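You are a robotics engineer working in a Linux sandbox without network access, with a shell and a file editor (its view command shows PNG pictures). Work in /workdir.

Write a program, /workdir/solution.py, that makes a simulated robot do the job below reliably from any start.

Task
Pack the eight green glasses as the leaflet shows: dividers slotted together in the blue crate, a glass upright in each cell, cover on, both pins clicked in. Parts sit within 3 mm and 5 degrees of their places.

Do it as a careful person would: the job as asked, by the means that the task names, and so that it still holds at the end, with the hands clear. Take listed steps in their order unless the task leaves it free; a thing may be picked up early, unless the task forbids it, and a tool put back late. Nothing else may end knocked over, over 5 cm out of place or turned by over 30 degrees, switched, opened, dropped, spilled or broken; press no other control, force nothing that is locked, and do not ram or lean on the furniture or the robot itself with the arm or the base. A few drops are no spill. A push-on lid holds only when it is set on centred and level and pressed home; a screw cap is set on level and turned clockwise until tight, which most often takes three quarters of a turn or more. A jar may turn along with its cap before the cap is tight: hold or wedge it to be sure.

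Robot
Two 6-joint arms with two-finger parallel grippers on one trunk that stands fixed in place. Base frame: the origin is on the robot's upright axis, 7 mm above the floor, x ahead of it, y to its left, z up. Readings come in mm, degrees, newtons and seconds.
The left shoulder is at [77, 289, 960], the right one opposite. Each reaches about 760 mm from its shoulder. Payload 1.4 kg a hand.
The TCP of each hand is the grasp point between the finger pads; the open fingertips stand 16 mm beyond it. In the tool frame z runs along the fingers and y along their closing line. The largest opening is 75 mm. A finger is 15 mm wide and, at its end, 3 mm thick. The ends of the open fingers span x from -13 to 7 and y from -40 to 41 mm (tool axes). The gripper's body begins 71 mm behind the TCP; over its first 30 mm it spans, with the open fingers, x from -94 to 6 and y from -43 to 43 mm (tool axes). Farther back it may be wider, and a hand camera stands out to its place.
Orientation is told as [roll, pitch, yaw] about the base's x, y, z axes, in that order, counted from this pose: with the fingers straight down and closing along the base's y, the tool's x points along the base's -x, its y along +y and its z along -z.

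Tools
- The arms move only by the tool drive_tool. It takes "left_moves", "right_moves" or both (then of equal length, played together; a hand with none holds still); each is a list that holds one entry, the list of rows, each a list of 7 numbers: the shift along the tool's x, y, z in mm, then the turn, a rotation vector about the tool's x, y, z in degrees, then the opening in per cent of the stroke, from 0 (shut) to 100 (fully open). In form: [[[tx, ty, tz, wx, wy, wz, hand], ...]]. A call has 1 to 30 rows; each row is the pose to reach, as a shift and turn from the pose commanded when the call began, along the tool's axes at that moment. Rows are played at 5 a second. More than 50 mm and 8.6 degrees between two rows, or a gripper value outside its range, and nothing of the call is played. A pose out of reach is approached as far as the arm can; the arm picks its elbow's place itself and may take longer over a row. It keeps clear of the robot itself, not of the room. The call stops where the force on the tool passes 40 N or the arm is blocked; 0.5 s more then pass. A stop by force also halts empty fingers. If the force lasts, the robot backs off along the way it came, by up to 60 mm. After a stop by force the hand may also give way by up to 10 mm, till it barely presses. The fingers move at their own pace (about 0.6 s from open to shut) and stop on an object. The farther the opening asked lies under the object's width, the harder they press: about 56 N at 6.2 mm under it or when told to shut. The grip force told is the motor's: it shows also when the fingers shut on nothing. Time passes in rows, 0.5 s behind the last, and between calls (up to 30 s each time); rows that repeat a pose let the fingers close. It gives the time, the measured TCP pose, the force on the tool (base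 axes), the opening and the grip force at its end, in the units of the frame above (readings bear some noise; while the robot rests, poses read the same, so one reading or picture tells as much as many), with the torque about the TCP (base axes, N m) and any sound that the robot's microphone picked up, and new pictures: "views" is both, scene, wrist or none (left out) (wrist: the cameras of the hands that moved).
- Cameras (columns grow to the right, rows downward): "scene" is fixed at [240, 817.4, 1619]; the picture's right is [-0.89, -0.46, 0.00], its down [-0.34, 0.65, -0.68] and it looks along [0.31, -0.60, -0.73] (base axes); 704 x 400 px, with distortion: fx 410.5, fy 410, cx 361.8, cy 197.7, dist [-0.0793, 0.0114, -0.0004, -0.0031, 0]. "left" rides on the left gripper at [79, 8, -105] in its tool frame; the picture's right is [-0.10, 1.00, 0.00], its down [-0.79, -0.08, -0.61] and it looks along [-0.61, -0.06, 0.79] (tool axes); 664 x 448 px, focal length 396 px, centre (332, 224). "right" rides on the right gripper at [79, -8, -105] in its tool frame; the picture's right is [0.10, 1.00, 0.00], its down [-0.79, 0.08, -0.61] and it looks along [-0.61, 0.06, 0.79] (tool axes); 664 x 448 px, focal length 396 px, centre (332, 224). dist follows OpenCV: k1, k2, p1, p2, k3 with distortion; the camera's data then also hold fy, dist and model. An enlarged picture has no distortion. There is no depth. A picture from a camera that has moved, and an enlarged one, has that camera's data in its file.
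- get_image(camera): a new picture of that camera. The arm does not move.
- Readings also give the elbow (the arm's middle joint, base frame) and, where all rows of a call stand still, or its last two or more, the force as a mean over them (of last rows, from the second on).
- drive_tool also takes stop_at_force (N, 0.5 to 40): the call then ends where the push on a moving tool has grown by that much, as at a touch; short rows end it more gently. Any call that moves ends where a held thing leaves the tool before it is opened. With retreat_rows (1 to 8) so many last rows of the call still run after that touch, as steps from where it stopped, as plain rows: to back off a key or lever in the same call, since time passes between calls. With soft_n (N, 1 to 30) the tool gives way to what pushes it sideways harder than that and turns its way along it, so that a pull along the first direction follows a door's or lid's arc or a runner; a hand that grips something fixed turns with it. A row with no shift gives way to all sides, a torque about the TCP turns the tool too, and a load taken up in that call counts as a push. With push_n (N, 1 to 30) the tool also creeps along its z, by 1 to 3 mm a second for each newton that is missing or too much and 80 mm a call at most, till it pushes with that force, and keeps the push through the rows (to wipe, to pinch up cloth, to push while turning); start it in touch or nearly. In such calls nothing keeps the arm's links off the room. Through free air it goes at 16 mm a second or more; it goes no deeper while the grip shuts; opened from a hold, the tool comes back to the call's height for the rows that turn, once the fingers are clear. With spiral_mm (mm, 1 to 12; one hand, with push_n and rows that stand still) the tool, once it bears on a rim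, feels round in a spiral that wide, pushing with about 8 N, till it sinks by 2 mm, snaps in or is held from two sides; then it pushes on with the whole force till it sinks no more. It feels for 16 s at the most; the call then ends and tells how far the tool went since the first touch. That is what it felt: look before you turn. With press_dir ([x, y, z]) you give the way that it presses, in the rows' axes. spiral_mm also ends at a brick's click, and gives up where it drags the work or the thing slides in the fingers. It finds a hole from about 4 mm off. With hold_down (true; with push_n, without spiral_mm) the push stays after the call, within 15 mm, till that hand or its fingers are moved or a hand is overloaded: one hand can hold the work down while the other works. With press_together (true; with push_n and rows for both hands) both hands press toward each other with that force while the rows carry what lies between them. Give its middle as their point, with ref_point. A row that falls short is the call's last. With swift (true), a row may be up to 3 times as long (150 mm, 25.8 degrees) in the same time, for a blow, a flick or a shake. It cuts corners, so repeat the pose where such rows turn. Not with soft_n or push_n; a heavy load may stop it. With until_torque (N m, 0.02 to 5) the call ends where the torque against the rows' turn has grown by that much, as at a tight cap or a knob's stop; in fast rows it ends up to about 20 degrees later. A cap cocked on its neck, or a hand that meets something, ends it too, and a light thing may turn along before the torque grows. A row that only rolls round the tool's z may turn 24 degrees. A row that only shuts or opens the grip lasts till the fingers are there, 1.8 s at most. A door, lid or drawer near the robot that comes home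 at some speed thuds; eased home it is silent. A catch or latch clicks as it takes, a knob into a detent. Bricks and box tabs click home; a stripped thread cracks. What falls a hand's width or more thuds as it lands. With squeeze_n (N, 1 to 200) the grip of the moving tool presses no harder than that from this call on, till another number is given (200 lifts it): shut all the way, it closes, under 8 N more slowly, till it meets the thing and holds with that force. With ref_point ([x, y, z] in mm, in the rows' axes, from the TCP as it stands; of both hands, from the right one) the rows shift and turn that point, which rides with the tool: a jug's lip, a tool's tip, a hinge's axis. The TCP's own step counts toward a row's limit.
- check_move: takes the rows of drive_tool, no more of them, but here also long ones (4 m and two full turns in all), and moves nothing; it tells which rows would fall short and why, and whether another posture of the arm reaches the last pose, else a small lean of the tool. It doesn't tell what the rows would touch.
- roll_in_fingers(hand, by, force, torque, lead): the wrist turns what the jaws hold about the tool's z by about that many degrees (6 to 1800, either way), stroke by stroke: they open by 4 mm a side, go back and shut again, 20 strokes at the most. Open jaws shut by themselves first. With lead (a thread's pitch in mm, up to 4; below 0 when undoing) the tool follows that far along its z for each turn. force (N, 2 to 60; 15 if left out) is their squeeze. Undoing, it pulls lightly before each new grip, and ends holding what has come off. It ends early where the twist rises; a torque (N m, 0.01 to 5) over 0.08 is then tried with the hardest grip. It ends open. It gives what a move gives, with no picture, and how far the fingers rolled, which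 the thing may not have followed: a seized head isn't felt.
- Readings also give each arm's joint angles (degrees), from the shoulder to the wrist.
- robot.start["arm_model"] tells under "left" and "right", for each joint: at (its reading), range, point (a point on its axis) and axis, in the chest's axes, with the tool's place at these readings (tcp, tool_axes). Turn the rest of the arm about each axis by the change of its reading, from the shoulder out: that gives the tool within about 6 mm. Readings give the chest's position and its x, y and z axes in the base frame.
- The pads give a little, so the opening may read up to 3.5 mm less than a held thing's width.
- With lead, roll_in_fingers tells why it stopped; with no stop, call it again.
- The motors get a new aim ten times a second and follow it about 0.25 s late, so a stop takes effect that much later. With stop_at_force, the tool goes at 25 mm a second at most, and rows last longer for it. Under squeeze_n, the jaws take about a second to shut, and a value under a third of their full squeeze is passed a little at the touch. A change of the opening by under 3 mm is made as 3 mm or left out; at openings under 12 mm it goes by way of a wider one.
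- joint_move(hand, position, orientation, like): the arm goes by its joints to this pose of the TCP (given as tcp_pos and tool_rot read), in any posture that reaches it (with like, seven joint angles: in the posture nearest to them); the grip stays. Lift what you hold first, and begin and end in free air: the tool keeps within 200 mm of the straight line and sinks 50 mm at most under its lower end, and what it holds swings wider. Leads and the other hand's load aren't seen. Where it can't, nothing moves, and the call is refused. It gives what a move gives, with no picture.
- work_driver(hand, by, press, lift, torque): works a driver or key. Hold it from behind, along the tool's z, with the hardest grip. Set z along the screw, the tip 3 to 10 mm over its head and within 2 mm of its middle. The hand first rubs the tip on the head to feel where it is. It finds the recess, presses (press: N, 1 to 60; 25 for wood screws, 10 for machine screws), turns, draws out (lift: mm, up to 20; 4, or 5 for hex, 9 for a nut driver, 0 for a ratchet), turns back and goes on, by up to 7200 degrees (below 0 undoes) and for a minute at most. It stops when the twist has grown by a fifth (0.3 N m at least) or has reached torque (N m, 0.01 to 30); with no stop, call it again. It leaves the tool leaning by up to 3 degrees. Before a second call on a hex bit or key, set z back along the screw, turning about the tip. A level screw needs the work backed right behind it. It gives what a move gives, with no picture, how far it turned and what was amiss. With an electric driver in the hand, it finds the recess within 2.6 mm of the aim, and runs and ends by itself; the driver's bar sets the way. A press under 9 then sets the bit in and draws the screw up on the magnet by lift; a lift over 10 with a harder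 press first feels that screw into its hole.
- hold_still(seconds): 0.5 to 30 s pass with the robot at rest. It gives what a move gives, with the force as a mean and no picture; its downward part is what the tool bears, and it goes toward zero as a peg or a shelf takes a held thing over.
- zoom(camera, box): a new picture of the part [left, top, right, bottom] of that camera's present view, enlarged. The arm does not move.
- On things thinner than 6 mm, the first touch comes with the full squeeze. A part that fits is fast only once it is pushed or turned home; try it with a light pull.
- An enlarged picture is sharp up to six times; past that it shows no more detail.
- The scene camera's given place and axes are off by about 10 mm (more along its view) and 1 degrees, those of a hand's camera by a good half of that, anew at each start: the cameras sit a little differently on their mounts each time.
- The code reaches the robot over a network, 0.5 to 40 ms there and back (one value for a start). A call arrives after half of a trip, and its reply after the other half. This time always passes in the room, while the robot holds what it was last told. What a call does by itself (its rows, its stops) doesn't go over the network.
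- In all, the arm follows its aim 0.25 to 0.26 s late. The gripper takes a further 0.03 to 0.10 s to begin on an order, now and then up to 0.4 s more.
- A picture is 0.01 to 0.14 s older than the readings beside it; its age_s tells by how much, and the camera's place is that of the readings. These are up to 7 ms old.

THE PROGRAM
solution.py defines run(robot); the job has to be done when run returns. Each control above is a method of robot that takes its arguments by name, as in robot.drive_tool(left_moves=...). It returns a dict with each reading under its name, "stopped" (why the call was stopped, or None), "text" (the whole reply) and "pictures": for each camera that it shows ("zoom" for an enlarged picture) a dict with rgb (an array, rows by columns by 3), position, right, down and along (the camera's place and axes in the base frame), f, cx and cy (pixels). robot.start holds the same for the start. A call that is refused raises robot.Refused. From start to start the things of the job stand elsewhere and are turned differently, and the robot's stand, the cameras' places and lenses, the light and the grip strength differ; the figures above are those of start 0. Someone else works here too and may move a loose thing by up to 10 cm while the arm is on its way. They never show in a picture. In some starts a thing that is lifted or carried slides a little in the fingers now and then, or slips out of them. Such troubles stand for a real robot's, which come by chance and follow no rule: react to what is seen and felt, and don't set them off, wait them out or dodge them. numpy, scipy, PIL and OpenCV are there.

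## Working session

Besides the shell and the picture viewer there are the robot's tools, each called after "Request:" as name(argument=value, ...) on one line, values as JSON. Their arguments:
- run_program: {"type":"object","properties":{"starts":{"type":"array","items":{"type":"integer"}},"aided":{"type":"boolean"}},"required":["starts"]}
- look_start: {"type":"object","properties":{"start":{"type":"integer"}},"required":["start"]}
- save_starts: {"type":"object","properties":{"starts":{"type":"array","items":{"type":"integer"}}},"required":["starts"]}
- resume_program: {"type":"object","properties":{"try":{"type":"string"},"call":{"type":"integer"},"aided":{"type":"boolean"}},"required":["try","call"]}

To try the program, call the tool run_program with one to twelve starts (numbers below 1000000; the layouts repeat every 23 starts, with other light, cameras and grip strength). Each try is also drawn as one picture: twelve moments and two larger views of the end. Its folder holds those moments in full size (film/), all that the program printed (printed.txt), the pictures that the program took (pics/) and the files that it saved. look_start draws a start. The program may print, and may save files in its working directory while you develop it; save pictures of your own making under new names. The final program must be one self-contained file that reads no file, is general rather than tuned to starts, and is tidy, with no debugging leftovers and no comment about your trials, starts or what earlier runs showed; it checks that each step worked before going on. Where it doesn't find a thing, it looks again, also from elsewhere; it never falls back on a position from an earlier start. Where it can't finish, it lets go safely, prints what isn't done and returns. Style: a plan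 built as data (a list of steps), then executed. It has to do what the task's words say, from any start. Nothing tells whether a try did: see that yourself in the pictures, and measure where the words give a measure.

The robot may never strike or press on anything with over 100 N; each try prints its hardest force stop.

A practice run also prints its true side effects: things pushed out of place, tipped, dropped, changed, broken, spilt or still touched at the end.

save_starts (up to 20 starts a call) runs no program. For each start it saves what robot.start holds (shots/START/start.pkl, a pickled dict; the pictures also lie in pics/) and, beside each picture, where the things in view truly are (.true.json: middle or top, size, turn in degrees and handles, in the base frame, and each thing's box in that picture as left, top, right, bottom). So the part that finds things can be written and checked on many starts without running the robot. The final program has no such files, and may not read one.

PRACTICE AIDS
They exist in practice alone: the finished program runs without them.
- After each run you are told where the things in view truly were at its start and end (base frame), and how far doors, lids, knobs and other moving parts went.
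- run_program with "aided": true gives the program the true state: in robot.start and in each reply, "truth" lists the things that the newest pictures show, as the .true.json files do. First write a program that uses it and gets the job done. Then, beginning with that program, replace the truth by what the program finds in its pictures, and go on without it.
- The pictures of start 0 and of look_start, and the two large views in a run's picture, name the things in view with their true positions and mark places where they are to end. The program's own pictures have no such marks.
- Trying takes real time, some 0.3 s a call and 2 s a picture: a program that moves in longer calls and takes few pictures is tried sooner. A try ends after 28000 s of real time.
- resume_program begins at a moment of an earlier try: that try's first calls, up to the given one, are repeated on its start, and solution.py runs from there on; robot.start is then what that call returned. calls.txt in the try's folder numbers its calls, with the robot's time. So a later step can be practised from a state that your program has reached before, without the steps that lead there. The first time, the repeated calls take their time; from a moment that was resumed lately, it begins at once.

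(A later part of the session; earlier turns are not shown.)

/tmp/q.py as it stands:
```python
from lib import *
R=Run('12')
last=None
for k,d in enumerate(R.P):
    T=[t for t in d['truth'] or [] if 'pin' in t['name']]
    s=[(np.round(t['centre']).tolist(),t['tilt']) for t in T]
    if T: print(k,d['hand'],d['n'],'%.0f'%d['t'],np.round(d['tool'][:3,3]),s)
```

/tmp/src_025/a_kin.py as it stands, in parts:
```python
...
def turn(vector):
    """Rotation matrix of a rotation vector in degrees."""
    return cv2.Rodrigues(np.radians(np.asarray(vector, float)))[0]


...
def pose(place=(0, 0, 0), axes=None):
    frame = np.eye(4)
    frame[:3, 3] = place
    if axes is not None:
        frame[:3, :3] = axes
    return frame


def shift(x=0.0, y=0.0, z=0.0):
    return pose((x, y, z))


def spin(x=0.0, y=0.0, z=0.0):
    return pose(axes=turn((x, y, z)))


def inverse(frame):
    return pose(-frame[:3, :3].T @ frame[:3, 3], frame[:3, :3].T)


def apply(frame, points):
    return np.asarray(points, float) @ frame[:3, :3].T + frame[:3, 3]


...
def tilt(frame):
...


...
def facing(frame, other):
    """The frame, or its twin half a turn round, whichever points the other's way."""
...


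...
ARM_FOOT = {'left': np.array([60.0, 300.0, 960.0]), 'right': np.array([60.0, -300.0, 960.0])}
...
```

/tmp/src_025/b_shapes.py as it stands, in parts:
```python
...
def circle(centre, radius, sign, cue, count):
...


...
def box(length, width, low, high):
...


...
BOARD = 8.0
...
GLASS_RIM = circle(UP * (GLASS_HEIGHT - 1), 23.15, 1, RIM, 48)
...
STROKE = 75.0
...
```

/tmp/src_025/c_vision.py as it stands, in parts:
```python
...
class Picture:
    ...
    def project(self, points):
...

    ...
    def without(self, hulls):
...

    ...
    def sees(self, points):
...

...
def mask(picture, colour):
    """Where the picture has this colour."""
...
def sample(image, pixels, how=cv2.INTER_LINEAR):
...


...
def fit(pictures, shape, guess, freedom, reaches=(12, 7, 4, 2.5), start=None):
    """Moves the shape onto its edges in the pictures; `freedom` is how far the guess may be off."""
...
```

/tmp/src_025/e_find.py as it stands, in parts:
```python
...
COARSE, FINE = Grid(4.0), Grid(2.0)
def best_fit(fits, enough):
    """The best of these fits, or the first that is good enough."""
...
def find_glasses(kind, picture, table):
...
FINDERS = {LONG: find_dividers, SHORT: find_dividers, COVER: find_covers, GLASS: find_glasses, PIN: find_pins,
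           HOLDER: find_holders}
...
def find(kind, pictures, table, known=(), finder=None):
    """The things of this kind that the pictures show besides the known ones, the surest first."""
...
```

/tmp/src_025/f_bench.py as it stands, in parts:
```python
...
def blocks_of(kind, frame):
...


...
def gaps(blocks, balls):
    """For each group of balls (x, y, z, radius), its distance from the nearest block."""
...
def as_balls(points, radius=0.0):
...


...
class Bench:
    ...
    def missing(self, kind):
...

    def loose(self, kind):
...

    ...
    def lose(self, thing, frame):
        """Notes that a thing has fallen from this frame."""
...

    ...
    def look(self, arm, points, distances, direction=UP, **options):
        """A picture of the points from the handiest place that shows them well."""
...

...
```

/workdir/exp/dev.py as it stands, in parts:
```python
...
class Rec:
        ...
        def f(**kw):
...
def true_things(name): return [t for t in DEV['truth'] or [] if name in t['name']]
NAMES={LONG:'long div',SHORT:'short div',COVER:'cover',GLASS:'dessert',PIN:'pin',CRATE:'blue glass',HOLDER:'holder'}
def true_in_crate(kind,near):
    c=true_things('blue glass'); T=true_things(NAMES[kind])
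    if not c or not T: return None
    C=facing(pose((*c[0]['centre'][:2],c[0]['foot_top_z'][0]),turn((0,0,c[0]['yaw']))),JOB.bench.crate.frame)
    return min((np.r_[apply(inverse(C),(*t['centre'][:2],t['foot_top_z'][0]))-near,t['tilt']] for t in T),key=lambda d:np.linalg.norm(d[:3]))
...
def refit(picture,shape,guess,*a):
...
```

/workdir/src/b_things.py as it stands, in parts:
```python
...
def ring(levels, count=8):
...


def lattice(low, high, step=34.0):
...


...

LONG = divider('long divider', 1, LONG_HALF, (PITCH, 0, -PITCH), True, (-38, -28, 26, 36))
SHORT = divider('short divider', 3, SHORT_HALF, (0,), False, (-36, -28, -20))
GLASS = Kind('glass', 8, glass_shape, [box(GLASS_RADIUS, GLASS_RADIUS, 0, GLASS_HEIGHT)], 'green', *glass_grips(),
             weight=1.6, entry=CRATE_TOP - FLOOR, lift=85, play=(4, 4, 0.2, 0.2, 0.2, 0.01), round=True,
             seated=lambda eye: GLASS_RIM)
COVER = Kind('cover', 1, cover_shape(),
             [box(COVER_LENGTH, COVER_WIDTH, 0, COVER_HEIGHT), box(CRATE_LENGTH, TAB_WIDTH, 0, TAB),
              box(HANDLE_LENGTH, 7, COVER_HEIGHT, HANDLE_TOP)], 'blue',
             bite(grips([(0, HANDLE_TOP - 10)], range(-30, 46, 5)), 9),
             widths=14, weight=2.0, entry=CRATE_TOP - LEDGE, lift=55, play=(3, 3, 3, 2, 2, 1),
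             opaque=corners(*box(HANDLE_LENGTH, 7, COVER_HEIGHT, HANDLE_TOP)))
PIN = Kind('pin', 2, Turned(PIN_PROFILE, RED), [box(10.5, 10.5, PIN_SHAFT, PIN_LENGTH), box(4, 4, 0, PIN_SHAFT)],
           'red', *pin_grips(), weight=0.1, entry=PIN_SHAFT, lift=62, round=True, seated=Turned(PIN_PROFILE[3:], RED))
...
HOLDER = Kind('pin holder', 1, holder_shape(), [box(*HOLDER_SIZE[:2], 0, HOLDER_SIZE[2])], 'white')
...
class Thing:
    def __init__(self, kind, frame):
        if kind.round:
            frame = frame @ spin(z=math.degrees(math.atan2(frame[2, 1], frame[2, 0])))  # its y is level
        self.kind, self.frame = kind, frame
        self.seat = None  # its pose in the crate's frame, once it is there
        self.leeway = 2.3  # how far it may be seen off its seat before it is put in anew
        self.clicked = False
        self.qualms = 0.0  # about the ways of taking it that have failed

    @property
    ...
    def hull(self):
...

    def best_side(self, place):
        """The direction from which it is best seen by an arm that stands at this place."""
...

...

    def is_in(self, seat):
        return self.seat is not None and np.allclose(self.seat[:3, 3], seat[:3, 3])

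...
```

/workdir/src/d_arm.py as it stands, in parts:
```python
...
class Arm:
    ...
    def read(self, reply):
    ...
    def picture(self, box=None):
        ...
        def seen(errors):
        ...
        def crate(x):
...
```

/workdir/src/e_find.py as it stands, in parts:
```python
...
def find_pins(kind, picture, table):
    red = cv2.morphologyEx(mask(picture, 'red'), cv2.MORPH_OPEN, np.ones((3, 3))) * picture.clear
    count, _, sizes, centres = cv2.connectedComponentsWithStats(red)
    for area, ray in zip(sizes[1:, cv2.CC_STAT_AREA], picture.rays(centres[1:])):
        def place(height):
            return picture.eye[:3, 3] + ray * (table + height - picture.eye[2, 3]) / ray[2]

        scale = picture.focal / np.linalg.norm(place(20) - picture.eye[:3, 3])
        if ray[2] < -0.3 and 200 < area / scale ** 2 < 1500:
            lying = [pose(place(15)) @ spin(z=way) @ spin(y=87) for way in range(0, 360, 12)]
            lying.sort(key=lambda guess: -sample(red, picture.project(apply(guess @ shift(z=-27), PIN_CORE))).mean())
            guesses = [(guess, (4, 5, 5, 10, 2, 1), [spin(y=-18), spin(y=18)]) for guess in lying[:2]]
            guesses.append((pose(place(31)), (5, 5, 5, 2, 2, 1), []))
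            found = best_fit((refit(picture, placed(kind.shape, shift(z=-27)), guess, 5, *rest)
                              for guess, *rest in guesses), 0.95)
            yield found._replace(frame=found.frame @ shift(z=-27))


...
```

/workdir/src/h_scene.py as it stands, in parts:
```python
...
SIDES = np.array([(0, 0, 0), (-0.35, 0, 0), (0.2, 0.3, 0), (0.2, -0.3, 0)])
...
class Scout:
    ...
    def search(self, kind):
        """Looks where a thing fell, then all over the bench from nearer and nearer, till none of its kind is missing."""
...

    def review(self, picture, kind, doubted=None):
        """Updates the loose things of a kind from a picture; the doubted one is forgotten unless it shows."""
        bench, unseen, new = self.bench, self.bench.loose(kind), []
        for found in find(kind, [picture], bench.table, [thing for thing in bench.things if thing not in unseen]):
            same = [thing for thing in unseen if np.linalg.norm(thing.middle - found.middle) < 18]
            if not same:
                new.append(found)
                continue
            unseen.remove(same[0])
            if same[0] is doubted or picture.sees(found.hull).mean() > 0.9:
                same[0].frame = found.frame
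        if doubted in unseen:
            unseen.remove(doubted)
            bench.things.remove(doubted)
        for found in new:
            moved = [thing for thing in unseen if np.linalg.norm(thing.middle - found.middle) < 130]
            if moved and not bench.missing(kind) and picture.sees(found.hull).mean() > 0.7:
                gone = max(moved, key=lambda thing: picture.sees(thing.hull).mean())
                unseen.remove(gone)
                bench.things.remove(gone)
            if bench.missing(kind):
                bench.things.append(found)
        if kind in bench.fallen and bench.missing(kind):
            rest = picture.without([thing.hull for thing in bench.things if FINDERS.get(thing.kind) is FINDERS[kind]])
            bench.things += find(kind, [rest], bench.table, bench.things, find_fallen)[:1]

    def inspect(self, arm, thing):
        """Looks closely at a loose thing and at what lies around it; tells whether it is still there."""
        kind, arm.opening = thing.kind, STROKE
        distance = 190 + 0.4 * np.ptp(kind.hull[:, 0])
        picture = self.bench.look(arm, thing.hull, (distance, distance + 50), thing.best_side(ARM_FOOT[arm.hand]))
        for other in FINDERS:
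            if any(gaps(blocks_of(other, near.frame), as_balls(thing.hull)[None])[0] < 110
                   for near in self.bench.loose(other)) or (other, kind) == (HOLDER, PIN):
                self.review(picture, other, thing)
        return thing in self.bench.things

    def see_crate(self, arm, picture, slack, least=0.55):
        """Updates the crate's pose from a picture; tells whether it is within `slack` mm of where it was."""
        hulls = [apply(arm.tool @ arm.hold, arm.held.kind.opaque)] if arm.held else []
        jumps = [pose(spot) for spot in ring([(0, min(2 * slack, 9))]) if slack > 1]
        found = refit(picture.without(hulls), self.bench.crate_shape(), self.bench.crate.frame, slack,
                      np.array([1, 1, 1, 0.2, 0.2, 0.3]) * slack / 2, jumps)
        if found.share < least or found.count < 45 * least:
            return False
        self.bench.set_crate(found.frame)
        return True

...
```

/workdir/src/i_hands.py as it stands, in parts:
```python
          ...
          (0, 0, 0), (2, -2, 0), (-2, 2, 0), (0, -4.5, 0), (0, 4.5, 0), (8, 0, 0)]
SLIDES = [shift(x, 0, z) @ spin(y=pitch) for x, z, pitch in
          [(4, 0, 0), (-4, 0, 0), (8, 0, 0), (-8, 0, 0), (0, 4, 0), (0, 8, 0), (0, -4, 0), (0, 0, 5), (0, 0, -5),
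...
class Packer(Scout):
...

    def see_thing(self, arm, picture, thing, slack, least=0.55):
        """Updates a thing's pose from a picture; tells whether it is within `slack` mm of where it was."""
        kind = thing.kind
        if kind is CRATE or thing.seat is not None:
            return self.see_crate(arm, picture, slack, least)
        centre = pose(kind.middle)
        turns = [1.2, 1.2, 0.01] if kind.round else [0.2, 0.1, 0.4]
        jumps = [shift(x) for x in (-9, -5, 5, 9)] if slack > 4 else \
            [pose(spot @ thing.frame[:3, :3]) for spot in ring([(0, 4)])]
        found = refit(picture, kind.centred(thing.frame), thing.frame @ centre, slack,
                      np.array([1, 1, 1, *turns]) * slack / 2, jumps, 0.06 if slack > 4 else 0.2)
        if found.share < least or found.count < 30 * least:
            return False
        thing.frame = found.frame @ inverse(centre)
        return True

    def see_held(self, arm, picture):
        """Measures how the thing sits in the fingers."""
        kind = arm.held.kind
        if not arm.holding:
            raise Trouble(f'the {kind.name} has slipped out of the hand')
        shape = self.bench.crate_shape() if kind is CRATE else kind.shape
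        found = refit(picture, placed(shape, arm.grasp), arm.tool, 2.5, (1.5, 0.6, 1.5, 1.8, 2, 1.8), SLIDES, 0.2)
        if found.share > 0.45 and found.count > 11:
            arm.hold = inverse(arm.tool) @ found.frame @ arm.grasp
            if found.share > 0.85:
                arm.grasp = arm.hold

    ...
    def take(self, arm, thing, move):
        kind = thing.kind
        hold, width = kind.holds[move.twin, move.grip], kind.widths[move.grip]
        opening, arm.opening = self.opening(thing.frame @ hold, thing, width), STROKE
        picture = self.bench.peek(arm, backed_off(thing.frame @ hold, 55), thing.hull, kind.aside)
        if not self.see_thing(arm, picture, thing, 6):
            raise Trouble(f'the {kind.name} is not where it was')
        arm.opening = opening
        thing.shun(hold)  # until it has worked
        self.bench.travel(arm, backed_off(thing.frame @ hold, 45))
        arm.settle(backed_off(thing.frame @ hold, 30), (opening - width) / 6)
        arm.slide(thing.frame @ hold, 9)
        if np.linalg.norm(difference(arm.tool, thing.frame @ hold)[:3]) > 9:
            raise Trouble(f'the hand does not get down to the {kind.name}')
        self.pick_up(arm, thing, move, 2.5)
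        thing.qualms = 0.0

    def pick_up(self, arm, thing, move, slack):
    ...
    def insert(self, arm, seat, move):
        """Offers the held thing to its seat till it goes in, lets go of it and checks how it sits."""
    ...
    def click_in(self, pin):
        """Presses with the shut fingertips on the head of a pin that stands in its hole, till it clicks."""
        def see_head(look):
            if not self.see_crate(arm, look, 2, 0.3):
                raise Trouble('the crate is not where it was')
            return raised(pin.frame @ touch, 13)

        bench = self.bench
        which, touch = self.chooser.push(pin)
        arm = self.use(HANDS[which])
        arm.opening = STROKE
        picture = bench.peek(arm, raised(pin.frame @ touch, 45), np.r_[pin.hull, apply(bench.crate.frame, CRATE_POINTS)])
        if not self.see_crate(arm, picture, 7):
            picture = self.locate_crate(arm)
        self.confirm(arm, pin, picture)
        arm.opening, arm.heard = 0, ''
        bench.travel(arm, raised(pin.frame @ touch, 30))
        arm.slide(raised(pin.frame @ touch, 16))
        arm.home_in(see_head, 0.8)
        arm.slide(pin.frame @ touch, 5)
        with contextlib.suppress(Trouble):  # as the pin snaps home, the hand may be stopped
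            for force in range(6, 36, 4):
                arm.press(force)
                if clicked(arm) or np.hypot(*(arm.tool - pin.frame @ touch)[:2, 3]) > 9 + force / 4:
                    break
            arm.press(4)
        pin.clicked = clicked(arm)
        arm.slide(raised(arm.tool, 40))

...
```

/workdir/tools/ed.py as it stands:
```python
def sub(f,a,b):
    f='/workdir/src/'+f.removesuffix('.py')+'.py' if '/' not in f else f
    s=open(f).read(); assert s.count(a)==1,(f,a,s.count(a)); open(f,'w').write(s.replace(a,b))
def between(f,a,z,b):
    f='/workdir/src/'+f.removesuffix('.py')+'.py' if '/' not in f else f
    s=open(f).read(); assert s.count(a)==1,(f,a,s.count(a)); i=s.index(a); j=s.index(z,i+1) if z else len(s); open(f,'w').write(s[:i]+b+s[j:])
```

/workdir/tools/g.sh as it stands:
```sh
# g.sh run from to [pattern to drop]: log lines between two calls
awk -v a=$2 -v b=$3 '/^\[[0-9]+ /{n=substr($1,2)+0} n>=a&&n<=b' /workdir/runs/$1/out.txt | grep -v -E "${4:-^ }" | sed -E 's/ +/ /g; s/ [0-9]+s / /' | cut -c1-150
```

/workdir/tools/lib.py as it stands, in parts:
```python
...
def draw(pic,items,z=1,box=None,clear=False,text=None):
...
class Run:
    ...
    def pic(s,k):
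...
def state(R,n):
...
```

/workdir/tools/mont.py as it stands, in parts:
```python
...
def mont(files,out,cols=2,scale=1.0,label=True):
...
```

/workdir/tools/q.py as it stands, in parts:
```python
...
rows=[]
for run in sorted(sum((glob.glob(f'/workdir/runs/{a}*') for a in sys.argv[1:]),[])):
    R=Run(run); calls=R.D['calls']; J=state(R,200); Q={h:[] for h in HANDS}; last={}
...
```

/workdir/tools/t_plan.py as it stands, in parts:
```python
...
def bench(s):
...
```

View /workdir/view/a.png

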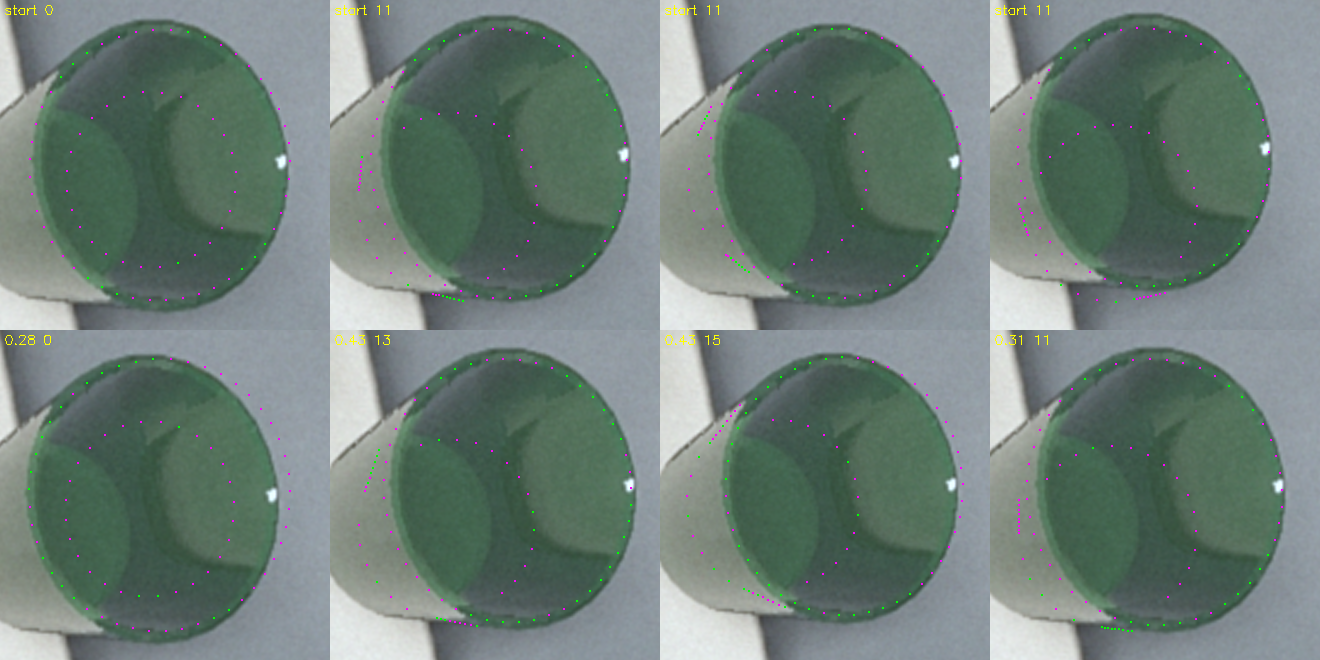

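```bash
cd /workdir && cat > tools/t_gl.py <<'E'
"""t_gl.py KIND runs: detection rate of loose things in logged pictures"""
from lib import *
kind,name={'g':(GLASS,'dessert'),'p':(PIN,'locking'),'l':(LONG,'long div'),'s':(SHORT,'short div'),'c':(COVER,'cover')}[sys.argv[1]]
N=[];miss=[];false=[];t0=time.process_time();cnt=0
for run in sorted(sum((glob.glob(f'/workdir/runs/{a}*') for a in sys.argv[2:]),[])):
    R=Run(run); n0=min(R.D['states']); B=state(R,n0).bench
    c=[t for d in R.P if d['n']<=n0 for t in d['truth'] if 'blue glass' in t['name']][-1]
    M=B.crate.frame@inverse(facing(pose((*c['centre'][:2],c['foot_top_z'][0]),turn((0,0,c['yaw']))),B.crate.frame)); fitted={f[0] for f in R.D['fits']}; seen=set()
    for k,d in enumerate(R.P):
        key=tuple((d['eye'][:3,3]/40).round())
        if k<22 or k in fitted or d['held'] or key in seen: continue
        seen.add(key); p=R.pic(k); cr=[t['centre'] for t in d['truth'] if 'blue glass' in t['name']]
        A=[(apply(M,t['centre']),t) for t in d['truth'] if name in t['name']]
        T=[(x,t) for x,t in A if p.sees(apply(pose(x)@spin(z=t['yaw']),kind.hull-kind.middle)).mean()>.95 and not(cr and np.linalg.norm(np.subtract(cr[0],t['centre']))<(160 if kind is PIN else 112))]
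        if not T: continue
        F=find(kind,[p],B.table); cnt+=1
        for x,t in T:
            ok=any(np.linalg.norm(f.middle-x)<16 and abs(tilt(f.frame)-t['tilt'])<7 for f in F); near=np.linalg.norm(x-p.eye[:3,3])<300; N.append((ok,near,t['tilt']>3))
            if not ok and near: miss.append('%s:%d(%d)'%(run.split('start')[1],k,t['tilt']))
        false+=['%s:%d'%(run.split('start')[1],k) for f in F if all(np.linalg.norm(f.middle-x)>22 for x,t in A)]
N=np.array(N)
for near in(1,0):
    for tl in(0,1): m=(N[:,1]==near)&(N[:,2]==tl); print('near',near,'tilted',tl,N[m,0].sum(),'/',m.sum(),end=' | ')
print('\nmiss',*miss,'\nfalse',*false,'cpu/pic %.2f'%((time.process_time()-t0)/cnt))
E
python3 tools/t_gl.py g 025 026 > /tmp/old.txt &
sleep 5; cat > /tmp/e.py <<'E'
import sys; sys.path.insert(0,'/workdir/tools')
from ed import *
between('e_find',"    stances = [shift(z=33 + lift)","PIN_CORE =",'''    leans = [shift(z=33 + lift) for lift in (BOARD, 0)]
    leans += [shift(z=38) @ spin(z=way) @ spin(y=lean) for lean in (11, 22) for way in range(0, 360, 30)]
    leans = np.array(leans) @ shift(z=-33)
    rims, bodies, beside = (np.array([apply(lean, points) for lean in leans]) for points in
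                            (GLASS_RIM.points[::2], ring([(10, 15)]), ring([(0, 27)])))
    for cell in np.argwhere((depth > 10) & (depth >= ndimage.maximum_filter(depth, 19))):
        feet = lattice(*box(20, 20, 0, 0), 2) + [*FINE.xy[tuple(cell)], table]
        score = sum(weight * sample(image, picture.project(points + feet[:, None, None])).mean(2)
                    for weight, image, points in ((1, ridge, rims), (0.2, green, bodies), (-0.2, green, beside)))
        picks = [score[:, :2].max(0).argmax(), *2 + np.argsort(-score[:, 2:].max(0))[:6]]
        fits = ((k > 1, fit([picture], kind.shape, pose(feet[score[:, k].argmax()]) @ leans[k],
                            (7, 7, 3, 8, 8, 1) if k > 1 else (5, 5, 4, 1, 1, 1), (6, 4, 2.5, 2.5))) for k in picks)
        yield best_fit((found._replace(share=found.share - 0.03 * leaning) for leaning, found in fits), 0.8)


''')
E
python3 /tmp/e.py; python3 tools/t_gl.py g 025 026; wait; cat /tmp/old.txt
```

```text
near 1 tilted 0 175 / 179 | near 1 tilted 1 20 / 27 | near 0 tilted 0 272 / 306 | near 0 tilted 1 52 / 66 | 
miss 10:123(22) 11:84(24) 2:142(0) 6:131(22) 10:104(22) 10:133(22) 11:93(24) 13:157(0) 13:177(0) 14:138(0) 19:26(14) 
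false 18:25 cpu/pic 0.18
near 1 tilted 0 175 / 179 | near 1 tilted 1 20 / 27 | near 0 tilted 0 275 / 306 | near 0 tilted 1 46 / 66 | 
miss 10:122(22) 10:123(22) 11:84(24) 2:142(0) 10:104(22) 10:133(22) 11:93(24) 13:157(0) 13:177(0) 14:138(0) 19:26(14) 
false 10:122 12:26 18:25 cpu/pic 0.17
```

```bash
cd /workdir && cat > tools/q2.py <<'E'
from lib import *
ims=[]
for run,k in (('025_start10',123),('025_start11',84),('025_start6',131),('026_start10',104),('026_start11',93),('026_start14',138),('025_start2',142),('026_start13',157)):
    R=Run('runs/'+run); p=R.pic(k); im=np.array(draw(p,[])); m=mask(p,'green'); cs,_=cv2.findContours(m,cv2.RETR_LIST,cv2.CHAIN_APPROX_NONE); cv2.drawContours(im,cs,-1,(255,255,0),1)
    B=state(R,p.d['n']).bench
    for f in find_glasses(GLASS,p,B.table):
        e=GLASS.shape(apply(inverse(f.frame),p.eye[:3,3]))
        for u in p.project(apply(f.frame,e.points)).round().astype(int): cv2.circle(im,tuple(map(int,u)),1,(255,0,255),-1)
        cv2.putText(im,'%.2f %.0f'%(f.share,tilt(f.frame)),tuple(map(int,u+[-30,40])),0,.5,(255,0,0),1)
    ims.append(Image.fromarray(im[10:250,180:490]))
mont(ims,'view/a.png',4)
E
python3 tools/q2.py
```

```text
(no output)
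```

View /workdir/view/a.png

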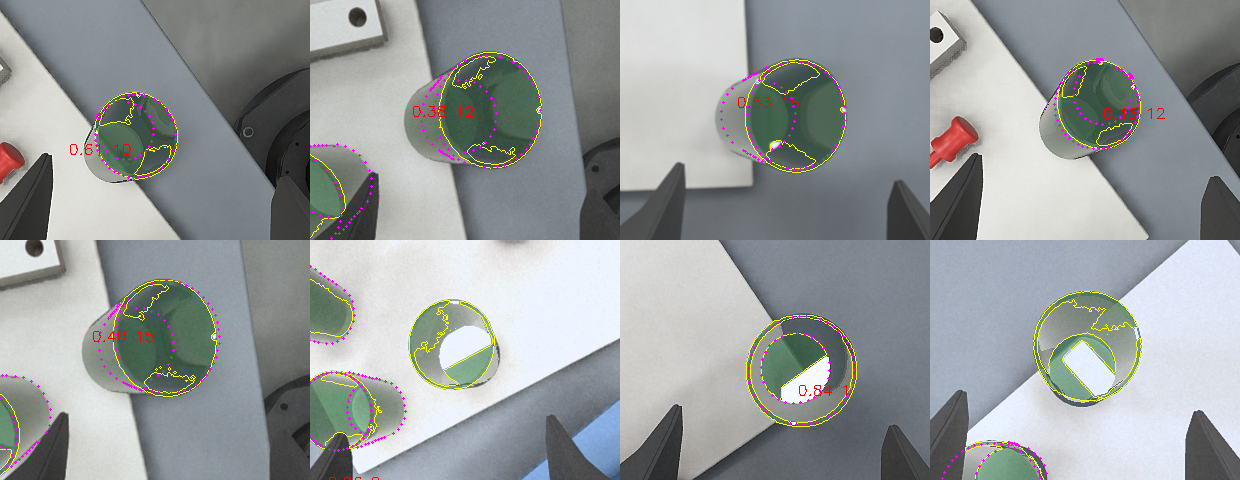

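```bash
cd /workdir && cat > /tmp/e.py <<'E'
import sys; sys.path.insert(0,'/workdir/tools')
from ed import *
between('e_find',"    rims, bodies, beside = (","        fits = ((k > 1",'''    rims, bodies = (np.array([apply(lean, points) for lean in leans]) for points in (GLASS_RIM.points, ring([(10, 15)])))
    for cell in np.argwhere((depth > 10) & (depth >= ndimage.maximum_filter(depth, 19))):
        feet = lattice(*box(20, 20, 0, 0), 2) + [*FINE.xy[tuple(cell)], table]
        score = sum(weight * sample(image, picture.project(points + feet[:, None, None])).mean(2)
                    for weight, image, points in ((1, ridge, rims), (0.2, green, bodies)))
        picks = [score[:, :2].max(0).argmax(), *2 + np.argsort(-score[:, 2:].max(0))]
''')
between('h_scene',"    def inspect(","    def see_crate(",'''    def inspect(self, arm, thing):
        """Looks closely at a loose thing and at what lies around it; tells whether it is still there."""
        bench, kind, arm.opening = self.bench, thing.kind, STROKE
        distance = 190 + 0.4 * np.ptp(kind.hull[:, 0])
        for side in np.roll(SIDES, -thing.looks, 0):
            picture = bench.look(arm, thing.hull, (distance, distance + 50), thing.best_side(ARM_FOOT[arm.hand]) + side)
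            thing.looks += 1
            if any(thing.is_at(found) for found in find(kind, [picture], bench.table)):
                break
        for other in FINDERS:
            if any(gaps(blocks_of(other, near.frame), as_balls(thing.hull)[None])[0] < 110
                   for near in bench.loose(other)) or (other, kind) == (HOLDER, PIN):
                self.review(picture, other, thing)
        return thing in bench.things

''')
sub('h_scene',"if np.linalg.norm(thing.middle - found.middle) < 18]","if thing.is_at(found)]")
sub('h_scene',"""            bench.things += find(kind, [rest], bench.table, bench.things, find_fallen)[:1]
""","""            for found in find(kind, [rest], bench.table, bench.things, find_fallen)[:1]:
                if doubted and doubted not in bench.things and doubted.is_at(found):
                    doubted.frame, found = found.frame, doubted
                bench.things.append(found)
""")
sub('b_things',"    def is_in(self, seat):",'''    def is_at(self, other):
        return self.kind is other.kind and np.linalg.norm(self.middle - other.middle) < 18

    def is_in(self, seat):''')
sub('b_things',"        self.clicked = False\n","        self.clicked = False\n        self.looks = 0  # each close look at it is from another side\n")
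sub('i_hands',"        thing.qualms = 0.0\n","        thing.qualms, thing.looks = 0.0, 0\n")
between('i_hands',"        jumps = [shift(x) for x in (-9, -5, 5, 9)]","        found = refit(picture, kind.centred",'''        aside = ring([(0, 1.4 * slack), (0, 2.4 * slack)]) @ picture.eye[:3, :3].T @ thing.frame[:3, :3]
        jumps = [pose(spot) for spot in aside] + [shift(x) for x in (-9, -5, 5, 9) if slack > 4]
''')
sub('i_hands',"jumps, 0.06 if slack > 4 else 0.2)","jumps, 0.08 if slack > 4 else 0.2)")
E
python3 /tmp/e.py; python3 tools/t_gl.py g 025 026 & python3 tools/t_gl.py p 025 026; wait; bash tools/g.sh 026_start14 790 900 "see_held|take ->|crate_move|CRATE_M|ROUTE|> (10|14|22|30) " | cut -c1-100 | grep -A32 "insert ->"
```

```text
near 1 tilted 0 29 / 30 | near 1 tilted 1 93 / 103 | near 0 tilted 0 28 / 30 | near 0 tilted 1 117 / 128 | 
miss 0:87(87) 0:95(87) 0:103(87) 2:95(87) 13:89(94) 13:89(0) 14:74(87) 17:90(118) 17:100(87) 17:123(118) 17:202(118) 
false 16:141 cpu/pic 0.08
near 1 tilted 0 175 / 179 | near 1 tilted 1 26 / 27 | near 0 tilted 0 271 / 306 | near 0 tilted 1 58 / 66 | 
miss 2:142(0) 13:157(0) 13:177(0) 14:138(0) 19:26(14) 
false 18:25 cpu/pic 0.25
[815 p235] insert -> TRUE [array([ 0.3, -1.1, 11. , 1. ])]
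[815 p235] CLICK_IN call 815 cpu 40
[818 p236] fit see_crate 0.86 107 [ 1.4 -0.7 2.2 -0.1 -0.9 -0.1]
[818 p236] fit seat_seen 0.19 15 [ 0.2 1.6 0.2 -0. 0.1 0. ]
[820 p237] fit see_crate 0.88 157 [-1.1 -0.1 -0.7 -0.2 0.5 0.2]
[820 p237] fit seat_seen 0.79 33 [ 0.7 1.6 0.4 -0.1 0. -0. ]
[823 p238] fit see_crate 0.73 82 [ 1.2 1.3 0.3 0.1 -0.2 0.1]
[825 p239] fit see_crate 0.83 93 [-0.3 0. 1.1 0.1 -0.1 0. ]
[827 p239] press -> 6 [489.8 42.5 829.8] [-2.2, 0.5, 5.0]
[830 p239] press -> 18 [484.1 44.5 825.3] [-2.9, 0.4, 16.7]
[832 p239] press -> 26 [481.5 45.9 822.2] [-2.4, 0.4, 25.7]
[834 p239] press -> 34 [479.3 47.2 815.6] [-1.7, 1.2, 33.5]
[836 p239] click_in -> left lean 12 False [ 0.3 -1.1 11. 1. ]
[836 p239] CLICK_IN call 836 cpu 40
[838 p240] fit see_crate 0.85 111 [-0.4 -1. -0.4 0.2 -0.3 -0.2]
[838 p240] fit seat_seen 0.92 76 [ 0.6 2.8 0.8 -0. -0.1 0. ]
[841 p241] fit see_crate 0.77 87 [ 0.1 0.6 0.4 0.1 -0. 0.1]
[845 p242] fit see_crate 0.82 91 [ 0.4 0.3 0.1 0. -0. 0. ]
[847 p242] press -> 6 [493.8 41.2 829.6] [-3.3, 1.6, 5.3]
[850 p242] press -> 18 [490. 41.7 826.5] [2.1, -1.7, 18.5]
[852 p242] press -> 26 [487.4 43. 823.2] [-1.5, -0.1, 24.6]
[854 p242] press -> 34 [485.2 44.4 816.8] [0.2, 0.4, 33.6]
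[856 p242] click_in -> left lean 14 False [ 0.8 -0.2 6. 2. ]
[856 p242] CLICK_IN call 856 cpu 40
[858 p243] fit see_crate 0.80 86 [-0.6 -0.2 0. 0.2 -0. -0.1]
[858 p243] fit seat_seen 0.86 71 [ 0.9 2.6 0.6 -0. 0.2 0. ]
[861 p244] fit see_crate 0.82 87 [ 0.5 -0.2 0.4 0. -0. 0.1]
[863 p245] fit see_crate 0.79 85 [-0.3 -0.7 -0.8 0. -0. -0. ]
[865 p246] fit see_crate 0.81 87 [ 0.1 -0.3 0.3 0.1 -0. -0. ]
[867 p246] press -> 6 [493.8 41.5 829.3] [-1.0, 1.1, 6.5]
[870 p246] press -> 18 [488.1 43.6 825.5] [-1.5, 0.4, 17.6]
[872 p246] press -> 26 [486.2 44.8 822.6] [-1.3, 0.5, 25.4]
[874 p246] press -> 34 [483.7 46.1 816.1] [-2.5, 0.1, 33.3]
```

```bash
cd /workdir && cat > /tmp/e.py <<'E'
import sys,re; sys.path.insert(0,'/workdir/tools')
from ed import *
s=open('src/i_hands.py').read(); i=s.index("    def see_thing("); j=s.index("    def see_held("); st=s[i:j]; open('src/i_hands.py','w').write(s[:i]+s[j:])
between('h_scene',"    def review(","    def see_crate(",'''    def review(self, picture, kind, focus=None):
        """Updates the loose things of a kind from a picture, which may have been aimed at one of them."""
        bench, unseen, new = self.bench, self.bench.loose(kind), []
        for found in find(kind, [picture], bench.table, [thing for thing in bench.things if thing not in unseen]):
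            same = [thing for thing in unseen if thing.is_at(found)]
            if not same:
                new.append(found)
                continue
            unseen.remove(same[0])
            if same[0] is focus or picture.sees(found.hull).mean() > 0.9:
                same[0].frame = found.frame
        for found in new:
            moved = [thing for thing in unseen if thing is not focus and np.linalg.norm(thing.middle - found.middle) < 130]
            if moved and not bench.missing(kind) and picture.sees(found.hull).mean() > 0.7:
                gone = max(moved, key=lambda thing: picture.sees(thing.hull).mean())
                unseen.remove(gone)
                bench.things.remove(gone)
            if bench.missing(kind):
                bench.things.append(found)
        if kind in bench.fallen and bench.missing(kind):
            rest = picture.without([thing.hull for thing in bench.things if FINDERS.get(thing.kind) is FINDERS[kind]])
            bench.things += find(kind, [rest], bench.table, bench.things, find_fallen)[:1]

    def inspect(self, arm, thing):
        """Looks closely at a loose thing and at what lies around it; tells whether it is still there."""
        bench, kind, arm.opening = self.bench, thing.kind, STROKE
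        distance = 190 + 0.4 * np.ptp(kind.hull[:, 0])
        for side in np.roll(SIDES, -thing.looks, 0)[:3]:
            picture = bench.look(arm, thing.hull, (distance, distance + 50), thing.best_side(ARM_FOOT[arm.hand]) + side)
            thing.looks += 1
            if any(map(thing.is_at, find(kind, [picture], bench.table))) or self.see_thing(arm, picture, thing, 6, 0.7):
                break
        else:
            bench.lose(thing, thing.frame)
        for other in FINDERS:
            if any(gaps(blocks_of(other, near.frame), as_balls(thing.hull)[None])[0] < 110
                   for near in bench.loose(other)) or (other, kind) == (HOLDER, PIN):
                self.review(picture, other, thing)
        return thing in bench.things

'''+st)
sub('i_hands',"for force in range(6, 36, 4):","for force in PUSHES:")
sub('i_hands',"SLIDES = [","PUSHES = (6, 10, 14, 18, 22, 26, 29, 31, 33, 33, 34, 34, 35, 35, 36, 36)  # N on a pin's head\nSLIDES = [")
sub('e_find',"[spin(y=-18), spin(y=18)]","[spin(y=slant) for slant in (-32, -16, 16, 32)]")
E
python3 /tmp/e.py; python3 tools/t_gl.py p 025 026 &  python3 tools/t_gl.py s 025 026;  python3 tools/t_gl.py l 025 026; wait;  python3 tools/t_gl.py c 025 026;  python3 tools/q.py 2>/dev/null; grep -h "insert -> TRUE" runs/026*/out.txt | python3 -c "
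import sys,re,numpy as np
print([v for v in ([float(x) for x in re.search(r'array\(\[(.*?)\]',l)[1].split(',')] for l in sys.stdin if 'array' in l) if np.hypot(*v[:2])>2.6 and v[2]<3])"
```

```text
near 1 tilted 0 68 / 68 | near 1 tilted 1 0 / 0 | near 0 tilted 0 107 / 162 | near 0 tilted 1 0 / 0 | 
miss 
false 0:29 10:26 11:30 11:32 3:27 3:35 3:53 4:28 5:28 6:32 10:26 11:30 11:32 12:30 12:30 12:37 17:26 17:27 cpu/pic 0.11
near 1 tilted 0 29 / 30 | near 1 tilted 1 94 / 103 | near 0 tilted 0 28 / 30 | near 0 tilted 1 117 / 128 | 
miss 0:87(87) 0:103(87) 2:95(87) 13:89(94) 13:89(0) 14:74(87) 17:100(87) 17:123(118) 18:237(87) 19:198(87) 
false 0:33 16:141 cpu/pic 0.10
near 1 tilted 0 11 / 11 | near 1 tilted 1 0 / 0 | near 0 tilted 0 27 / 33 | near 0 tilted 1 0 / 0 | 
miss 
false 4:31 16:24 cpu/pic 0.23
near 1 tilted 0 0 / 0 | near 1 tilted 1 0 / 0 | near 0 tilted 0 21 / 21 | near 0 tilted 1 0 / 0 | 
miss 
false cpu/pic 0.45
[[2.5, -1.6, 0.0, 0.0], [-1.8, 2.0, 0.0, 0.0], [-1.9, -3.4, 0.0, 0.0], [2.1, -2.9, 0.0, 0.0], [2.4, -5.1, 0.0, 0.0], [2.8, -4.2, 0.0, 0.0], [-3.2, 4.5, 0.0, 0.0], [-1.0, 3.0, 0.0, 0.0], [-2.0, 2.0, 0.0, 0.0], [3.6, -5.6, 0.0, 1.0], [0.8, -3.2, 0.0, 0.0]]
```

```bash
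cd /workdir && cat build.sh && ./build.sh exp/dev.py && wc -l src/*.py solution.py && cat exp/dev.py
```

```text
#!/bin/bash
# build.sh [extra files]: concatenates the sources into solution.py
cd /workdir; (for f in $(LC_ALL=C ls src/*.py); do cat $f; echo; done; cat /dev/null "$@") > solution.py; python -m py_compile solution.py && wc -l solution.py
2372 solution.py
    14 src/_head.py
   131 src/a_kin.py
   296 src/b_shapes.py
   154 src/b_things.py
   174 src/c_vision.py
   243 src/d_arm.py
   226 src/e_find.py
   249 src/f_bench.py
   181 src/g_choose.py
   243 src/h_scene.py
   301 src/i_hands.py
    42 src/j_run.py
  2372 solution.py
  4626 total


# ======== development harness (not part of the final program)
import pickle, time, sys, traceback
np.set_printoptions(precision=1,suppress=True,linewidth=220)
DEV=dict(pics=[],calls=[],truth=None,t=0.,n=0,marks=[])
def say(*a): print('[%d %.0fs p%d]'%(DEV['n'],DEV['t'],len(DEV['pics'])-1),*a,flush=True)
DROP=dict(rows=None)
def maybe_drop(robot,name,kw):
    if DROP['rows'] is None or name!='drive_tool' or not JOB.busy.held: return
    a=JOB.busy; key=a.hand+'_moves'; rows=[list(r) for r in kw[key][0]]; k=DROP['rows']
    if k>=len(rows): DROP['rows']-=len(rows); return
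    DROP['rows']=None; rows=(rows+rows[-1:]*3)[:k+3]
    for r in rows[k:]: r[6]=min(100,(a.width+9)/.75)
    robot.drive_tool(**{key:[rows]}); DEV['n']+=1; r=robot.drive_tool(**{key:[[[0]*7]*3]}); say('NOTE practice drop'); return {**r,'stopped':'the held thing left the tool'}
class Rec:
    def __init__(s,robot): s.r=robot; s.start=robot.start; s.Refused=robot.Refused; DEV['truth']=robot.start.get('truth')
    def __getattr__(s,name):
        def f(**kw):
            DEV['n']+=1
            try: r=maybe_drop(s.r,name,kw) or getattr(s.r,name)(**kw)
            except s.Refused as e: say('REFUSED',name,e); raise
            DEV['t']=r.get('time_s',DEV['t'])
            if r.get('pictures'): DEV['truth']=r.get('truth')
            DEV['calls'].append((name,kw,{k:v for k,v in r.items() if k not in('pictures','truth')}))
            extra=[l for l in r.get('text','').split('\n') if l and not l.startswith(('time_s','left_','right_','chest')) and 'joints allow' not in l and (r.get('stopped') or 'stops so far' not in l)]
            if name in('drive_tool','joint_move','hold_still') and (extra or r.get('stopped')): say('TEXT',name,r.get('stopped'),' | '.join(extra)[:300])
            return r
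        return f
_picture=Arm.picture
def _pic(self,box=None):
    p=_picture(self,box); p.k=len(DEV['pics'])
    DEV['pics'].append(dict(cam=self.hand if box is None else 'zoom',hand=self.hand,eye=p.eye.copy(),gains=p.gains,f=p.focal,c=p.centre,clear=cv2.imencode('.png',p.clear)[1],truth=DEV['truth'],
        tool=self.tool,hold=self.hold.copy(),held=self.held and self.held.kind.name,width=self.width,n=DEV['n'],t=DEV['t']))
    return p
Arm.picture=_pic
_cal=Arm.calibrate
def _calib(self,S):
    C,m=_cal(self,S)
    if len(S)>=10 or m.max()>9: say('cal',self.hand,C[:3,3],'%.1f'%heading(C),m,self.errors if len(S)>=10 else '')
    return C,m
Arm.calibrate=_calib
def true_things(name): return [t for t in DEV['truth'] or [] if name in t['name']]
NAMES={LONG:'long div',SHORT:'short div',COVER:'cover',GLASS:'dessert',PIN:'pin',CRATE:'blue glass',HOLDER:'holder'}
def true_in_crate(kind,near):
    c=true_things('blue glass'); T=true_things(NAMES[kind])
    if not c or not T: return None
    C=facing(pose((*c[0]['centre'][:2],c[0]['foot_top_z'][0]),turn((0,0,c[0]['yaw']))),JOB.bench.crate.frame)
    return min((np.r_[apply(inverse(C),(*t['centre'][:2],t['foot_top_z'][0]))-near,t['tilt']] for t in T),key=lambda d:np.linalg.norm(d[:3]))
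_refit=refit
def refit(picture,shape,guess,*a):
    f=_refit(picture,shape,guess,*a); who=sys._getframe(1).f_code.co_name
    if who.startswith(('<','find')): return f
    say('  fit',who,'%.2f'%f.share,f.count,difference(guess,f.frame))
    e=shape(apply(inverse(f.frame),picture.eye[:3,3])); DEV.setdefault('fits',[]).append((getattr(picture,'k',None),who,Edges(*(np.float32(c) if c.ndim>1 else c for c in e))._asdict(),f.frame,guess)); return f
def traced(cls,name,before=None,after=None):
    old=getattr(cls,name)
    def new(self,*a,**k):
        if before: say(name.upper(),*before(self,*a,**k))
        r=old(self,*a,**k)
        w=after and after(self,r,*a,**k)
        if w: say(name,'->',*w)
        return r
    setattr(cls,name,new)
def snapshot():
    B=JOB.bench; K=lambda t:B.things.index(t) if t in B.things else None
    DEV.setdefault('states',{})[DEV['n']]=pickle.dumps(dict(things=[(t.kind.name,{k:v for k,v in vars(t).items() if k not in('kind','shape')}) for t in B.things],bench={k:([tuple(b) for b in v] if k=='clutter' else v) for k,v in vars(B).items() if k not in('things','bare','fallen')},
        arms={h:({k:v for k,v in vars(a).items() if k not in('robot','held')},K(a.held)) for h,a in JOB.arms.items()},busy=JOB.busy and JOB.busy.hand)); DEV['bare']=np.float32(B.bare); return 'call %d cpu %.0f'%(DEV['n'],time.process_time())
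def restore(J,D,n):
    S=pickle.loads(D['states'][n]); B=J.bench; vars(B).update(S['bench']); B.clutter=[Block(*b) for b in B.clutter]; B.bare=D['bare']; B.things=[]
    for name,v in S['things']: t=Thing([k for k in NAMES if k.name==name][0],v['frame']); vars(t).update(v); B.things.append(t)
    for h,(v,k) in S['arms'].items(): vars(J.arms[h]).update(v); J.arms[h].held=None if k is None else B.things[k]
    J.busy=S['busy'] and J.arms[S['busy']]
_init=Packer.__init__
def _newinit(self,robot):
    global JOB
    JOB=self
    if 'RESUME' in globals():
        run_,n=RESUME; robot.start={**pickle.load(open('/workdir/shots/0/start.pkl','rb'))}; _init(self,robot); restore(self,pickle.load(open('/workdir/runs/%s/dev.pkl'%run_,'rb')),n); DEV['n']=n; del PLAN[:2]
    else: _init(self,robot)
Packer.__init__=_newinit
traced(Packer,'carry',lambda s,k:(k.name,len(s.bench.vacant(k)),snapshot()))
traced(Chooser,'route',lambda s,t,g:(snapshot(),))
traced(Chooser,'crate_move',lambda s:(snapshot(),[(k.name[:5],len(s.bench.of(k))) for k in FINDERS]),lambda s,r:(r and (int(r[0].arm),difference(s.bench.crate.frame,facing(r[1],s.bench.crate.frame))),))
traced(Packer,'take',lambda s,a,t,m:(a.hand,t.kind.name,t.middle,'tilt %.0f lean %.0f cost %.1f grip'%(tilt(t.frame),180-tilt(t.frame@t.kind.holds[m.twin,m.grip]),m.cost),m.grip),lambda s,r,a,t,m:('width',a.width,'lag',a.lag))
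traced(Packer,'insert',None,lambda s,r,a,seat,m:('TRUE',[true_in_crate(k,seat[:3,3]) for k,ss in SEATS.items() if any(np.allclose(x[:3,3],seat[:3,3]) for x in ss)]))
traced(Packer,'offer',None,lambda s,r,a,seat,o:(r,o,'%.1f'%s.height(a,seat)))
traced(Packer,'click_in',lambda s,p:(snapshot(),),lambda s,r,p:(s.busy.hand,'lean %.0f'%(180-tilt(s.busy.tool)),p.clicked,true_in_crate(PIN,p.seat[:3,3])))
traced(Arm,'press',None,lambda s,r,f:(f,s.tool[:3,3],DEV['calls'][-1][2].get(s.hand+'_ft_force')) if f>4 else None)
traced(Scout,'locate_crate',lambda s,a:(a.hand,),lambda s,r,a:(s.bench.crate.frame[:3,3],heading(s.bench.crate.frame)))
def held_error(s,r,a,p):
    F=inverse(s.bench.crate.frame)@a.tool@a.hold; c=true_things('blue glass'); T=true_things(NAMES[a.held.kind]); m=apply(F,a.held.kind.middle)
    if not c or not T: return ('width',a.width)
    C=facing(pose((*c[0]['centre'][:2],c[0]['foot_top_z'][0]),turn((0,0,c[0]['yaw']))),s.bench.crate.frame)
    t=min(T,key=lambda t:np.linalg.norm(apply(inverse(C),t['centre'])-m))
    return 'width',a.width,'true-est',apply(inverse(C),t['centre'])-m,'yaw %.1f tilt %s/%.1f'%(wrap(t['yaw']-c[0]['yaw']-heading(F),90),t['tilt'],tilt(F))
traced(Packer,'see_held',None,held_error)
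traced(Packer,'regrip',lambda s,a,m:())
traced(Packer,'set_down',lambda s,a,f:(f[:3,3],))
_run=globals().get('run')
def run(robot):
    old=sys.stdout; sys.stdout=open('out.txt','w'); t=time.process_time()
    try: (globals().get('experiment') or _run)(Rec(robot))
    except Exception: traceback.print_exc(file=sys.stdout); print(traceback.format_exc().split("\n")[-2],file=old)
    finally:
        say('cpu %.0f'%(time.process_time()-t)); pickle.dump(DEV,open('dev.pkl','wb')); sys.stdout.close(); sys.stdout=old
```

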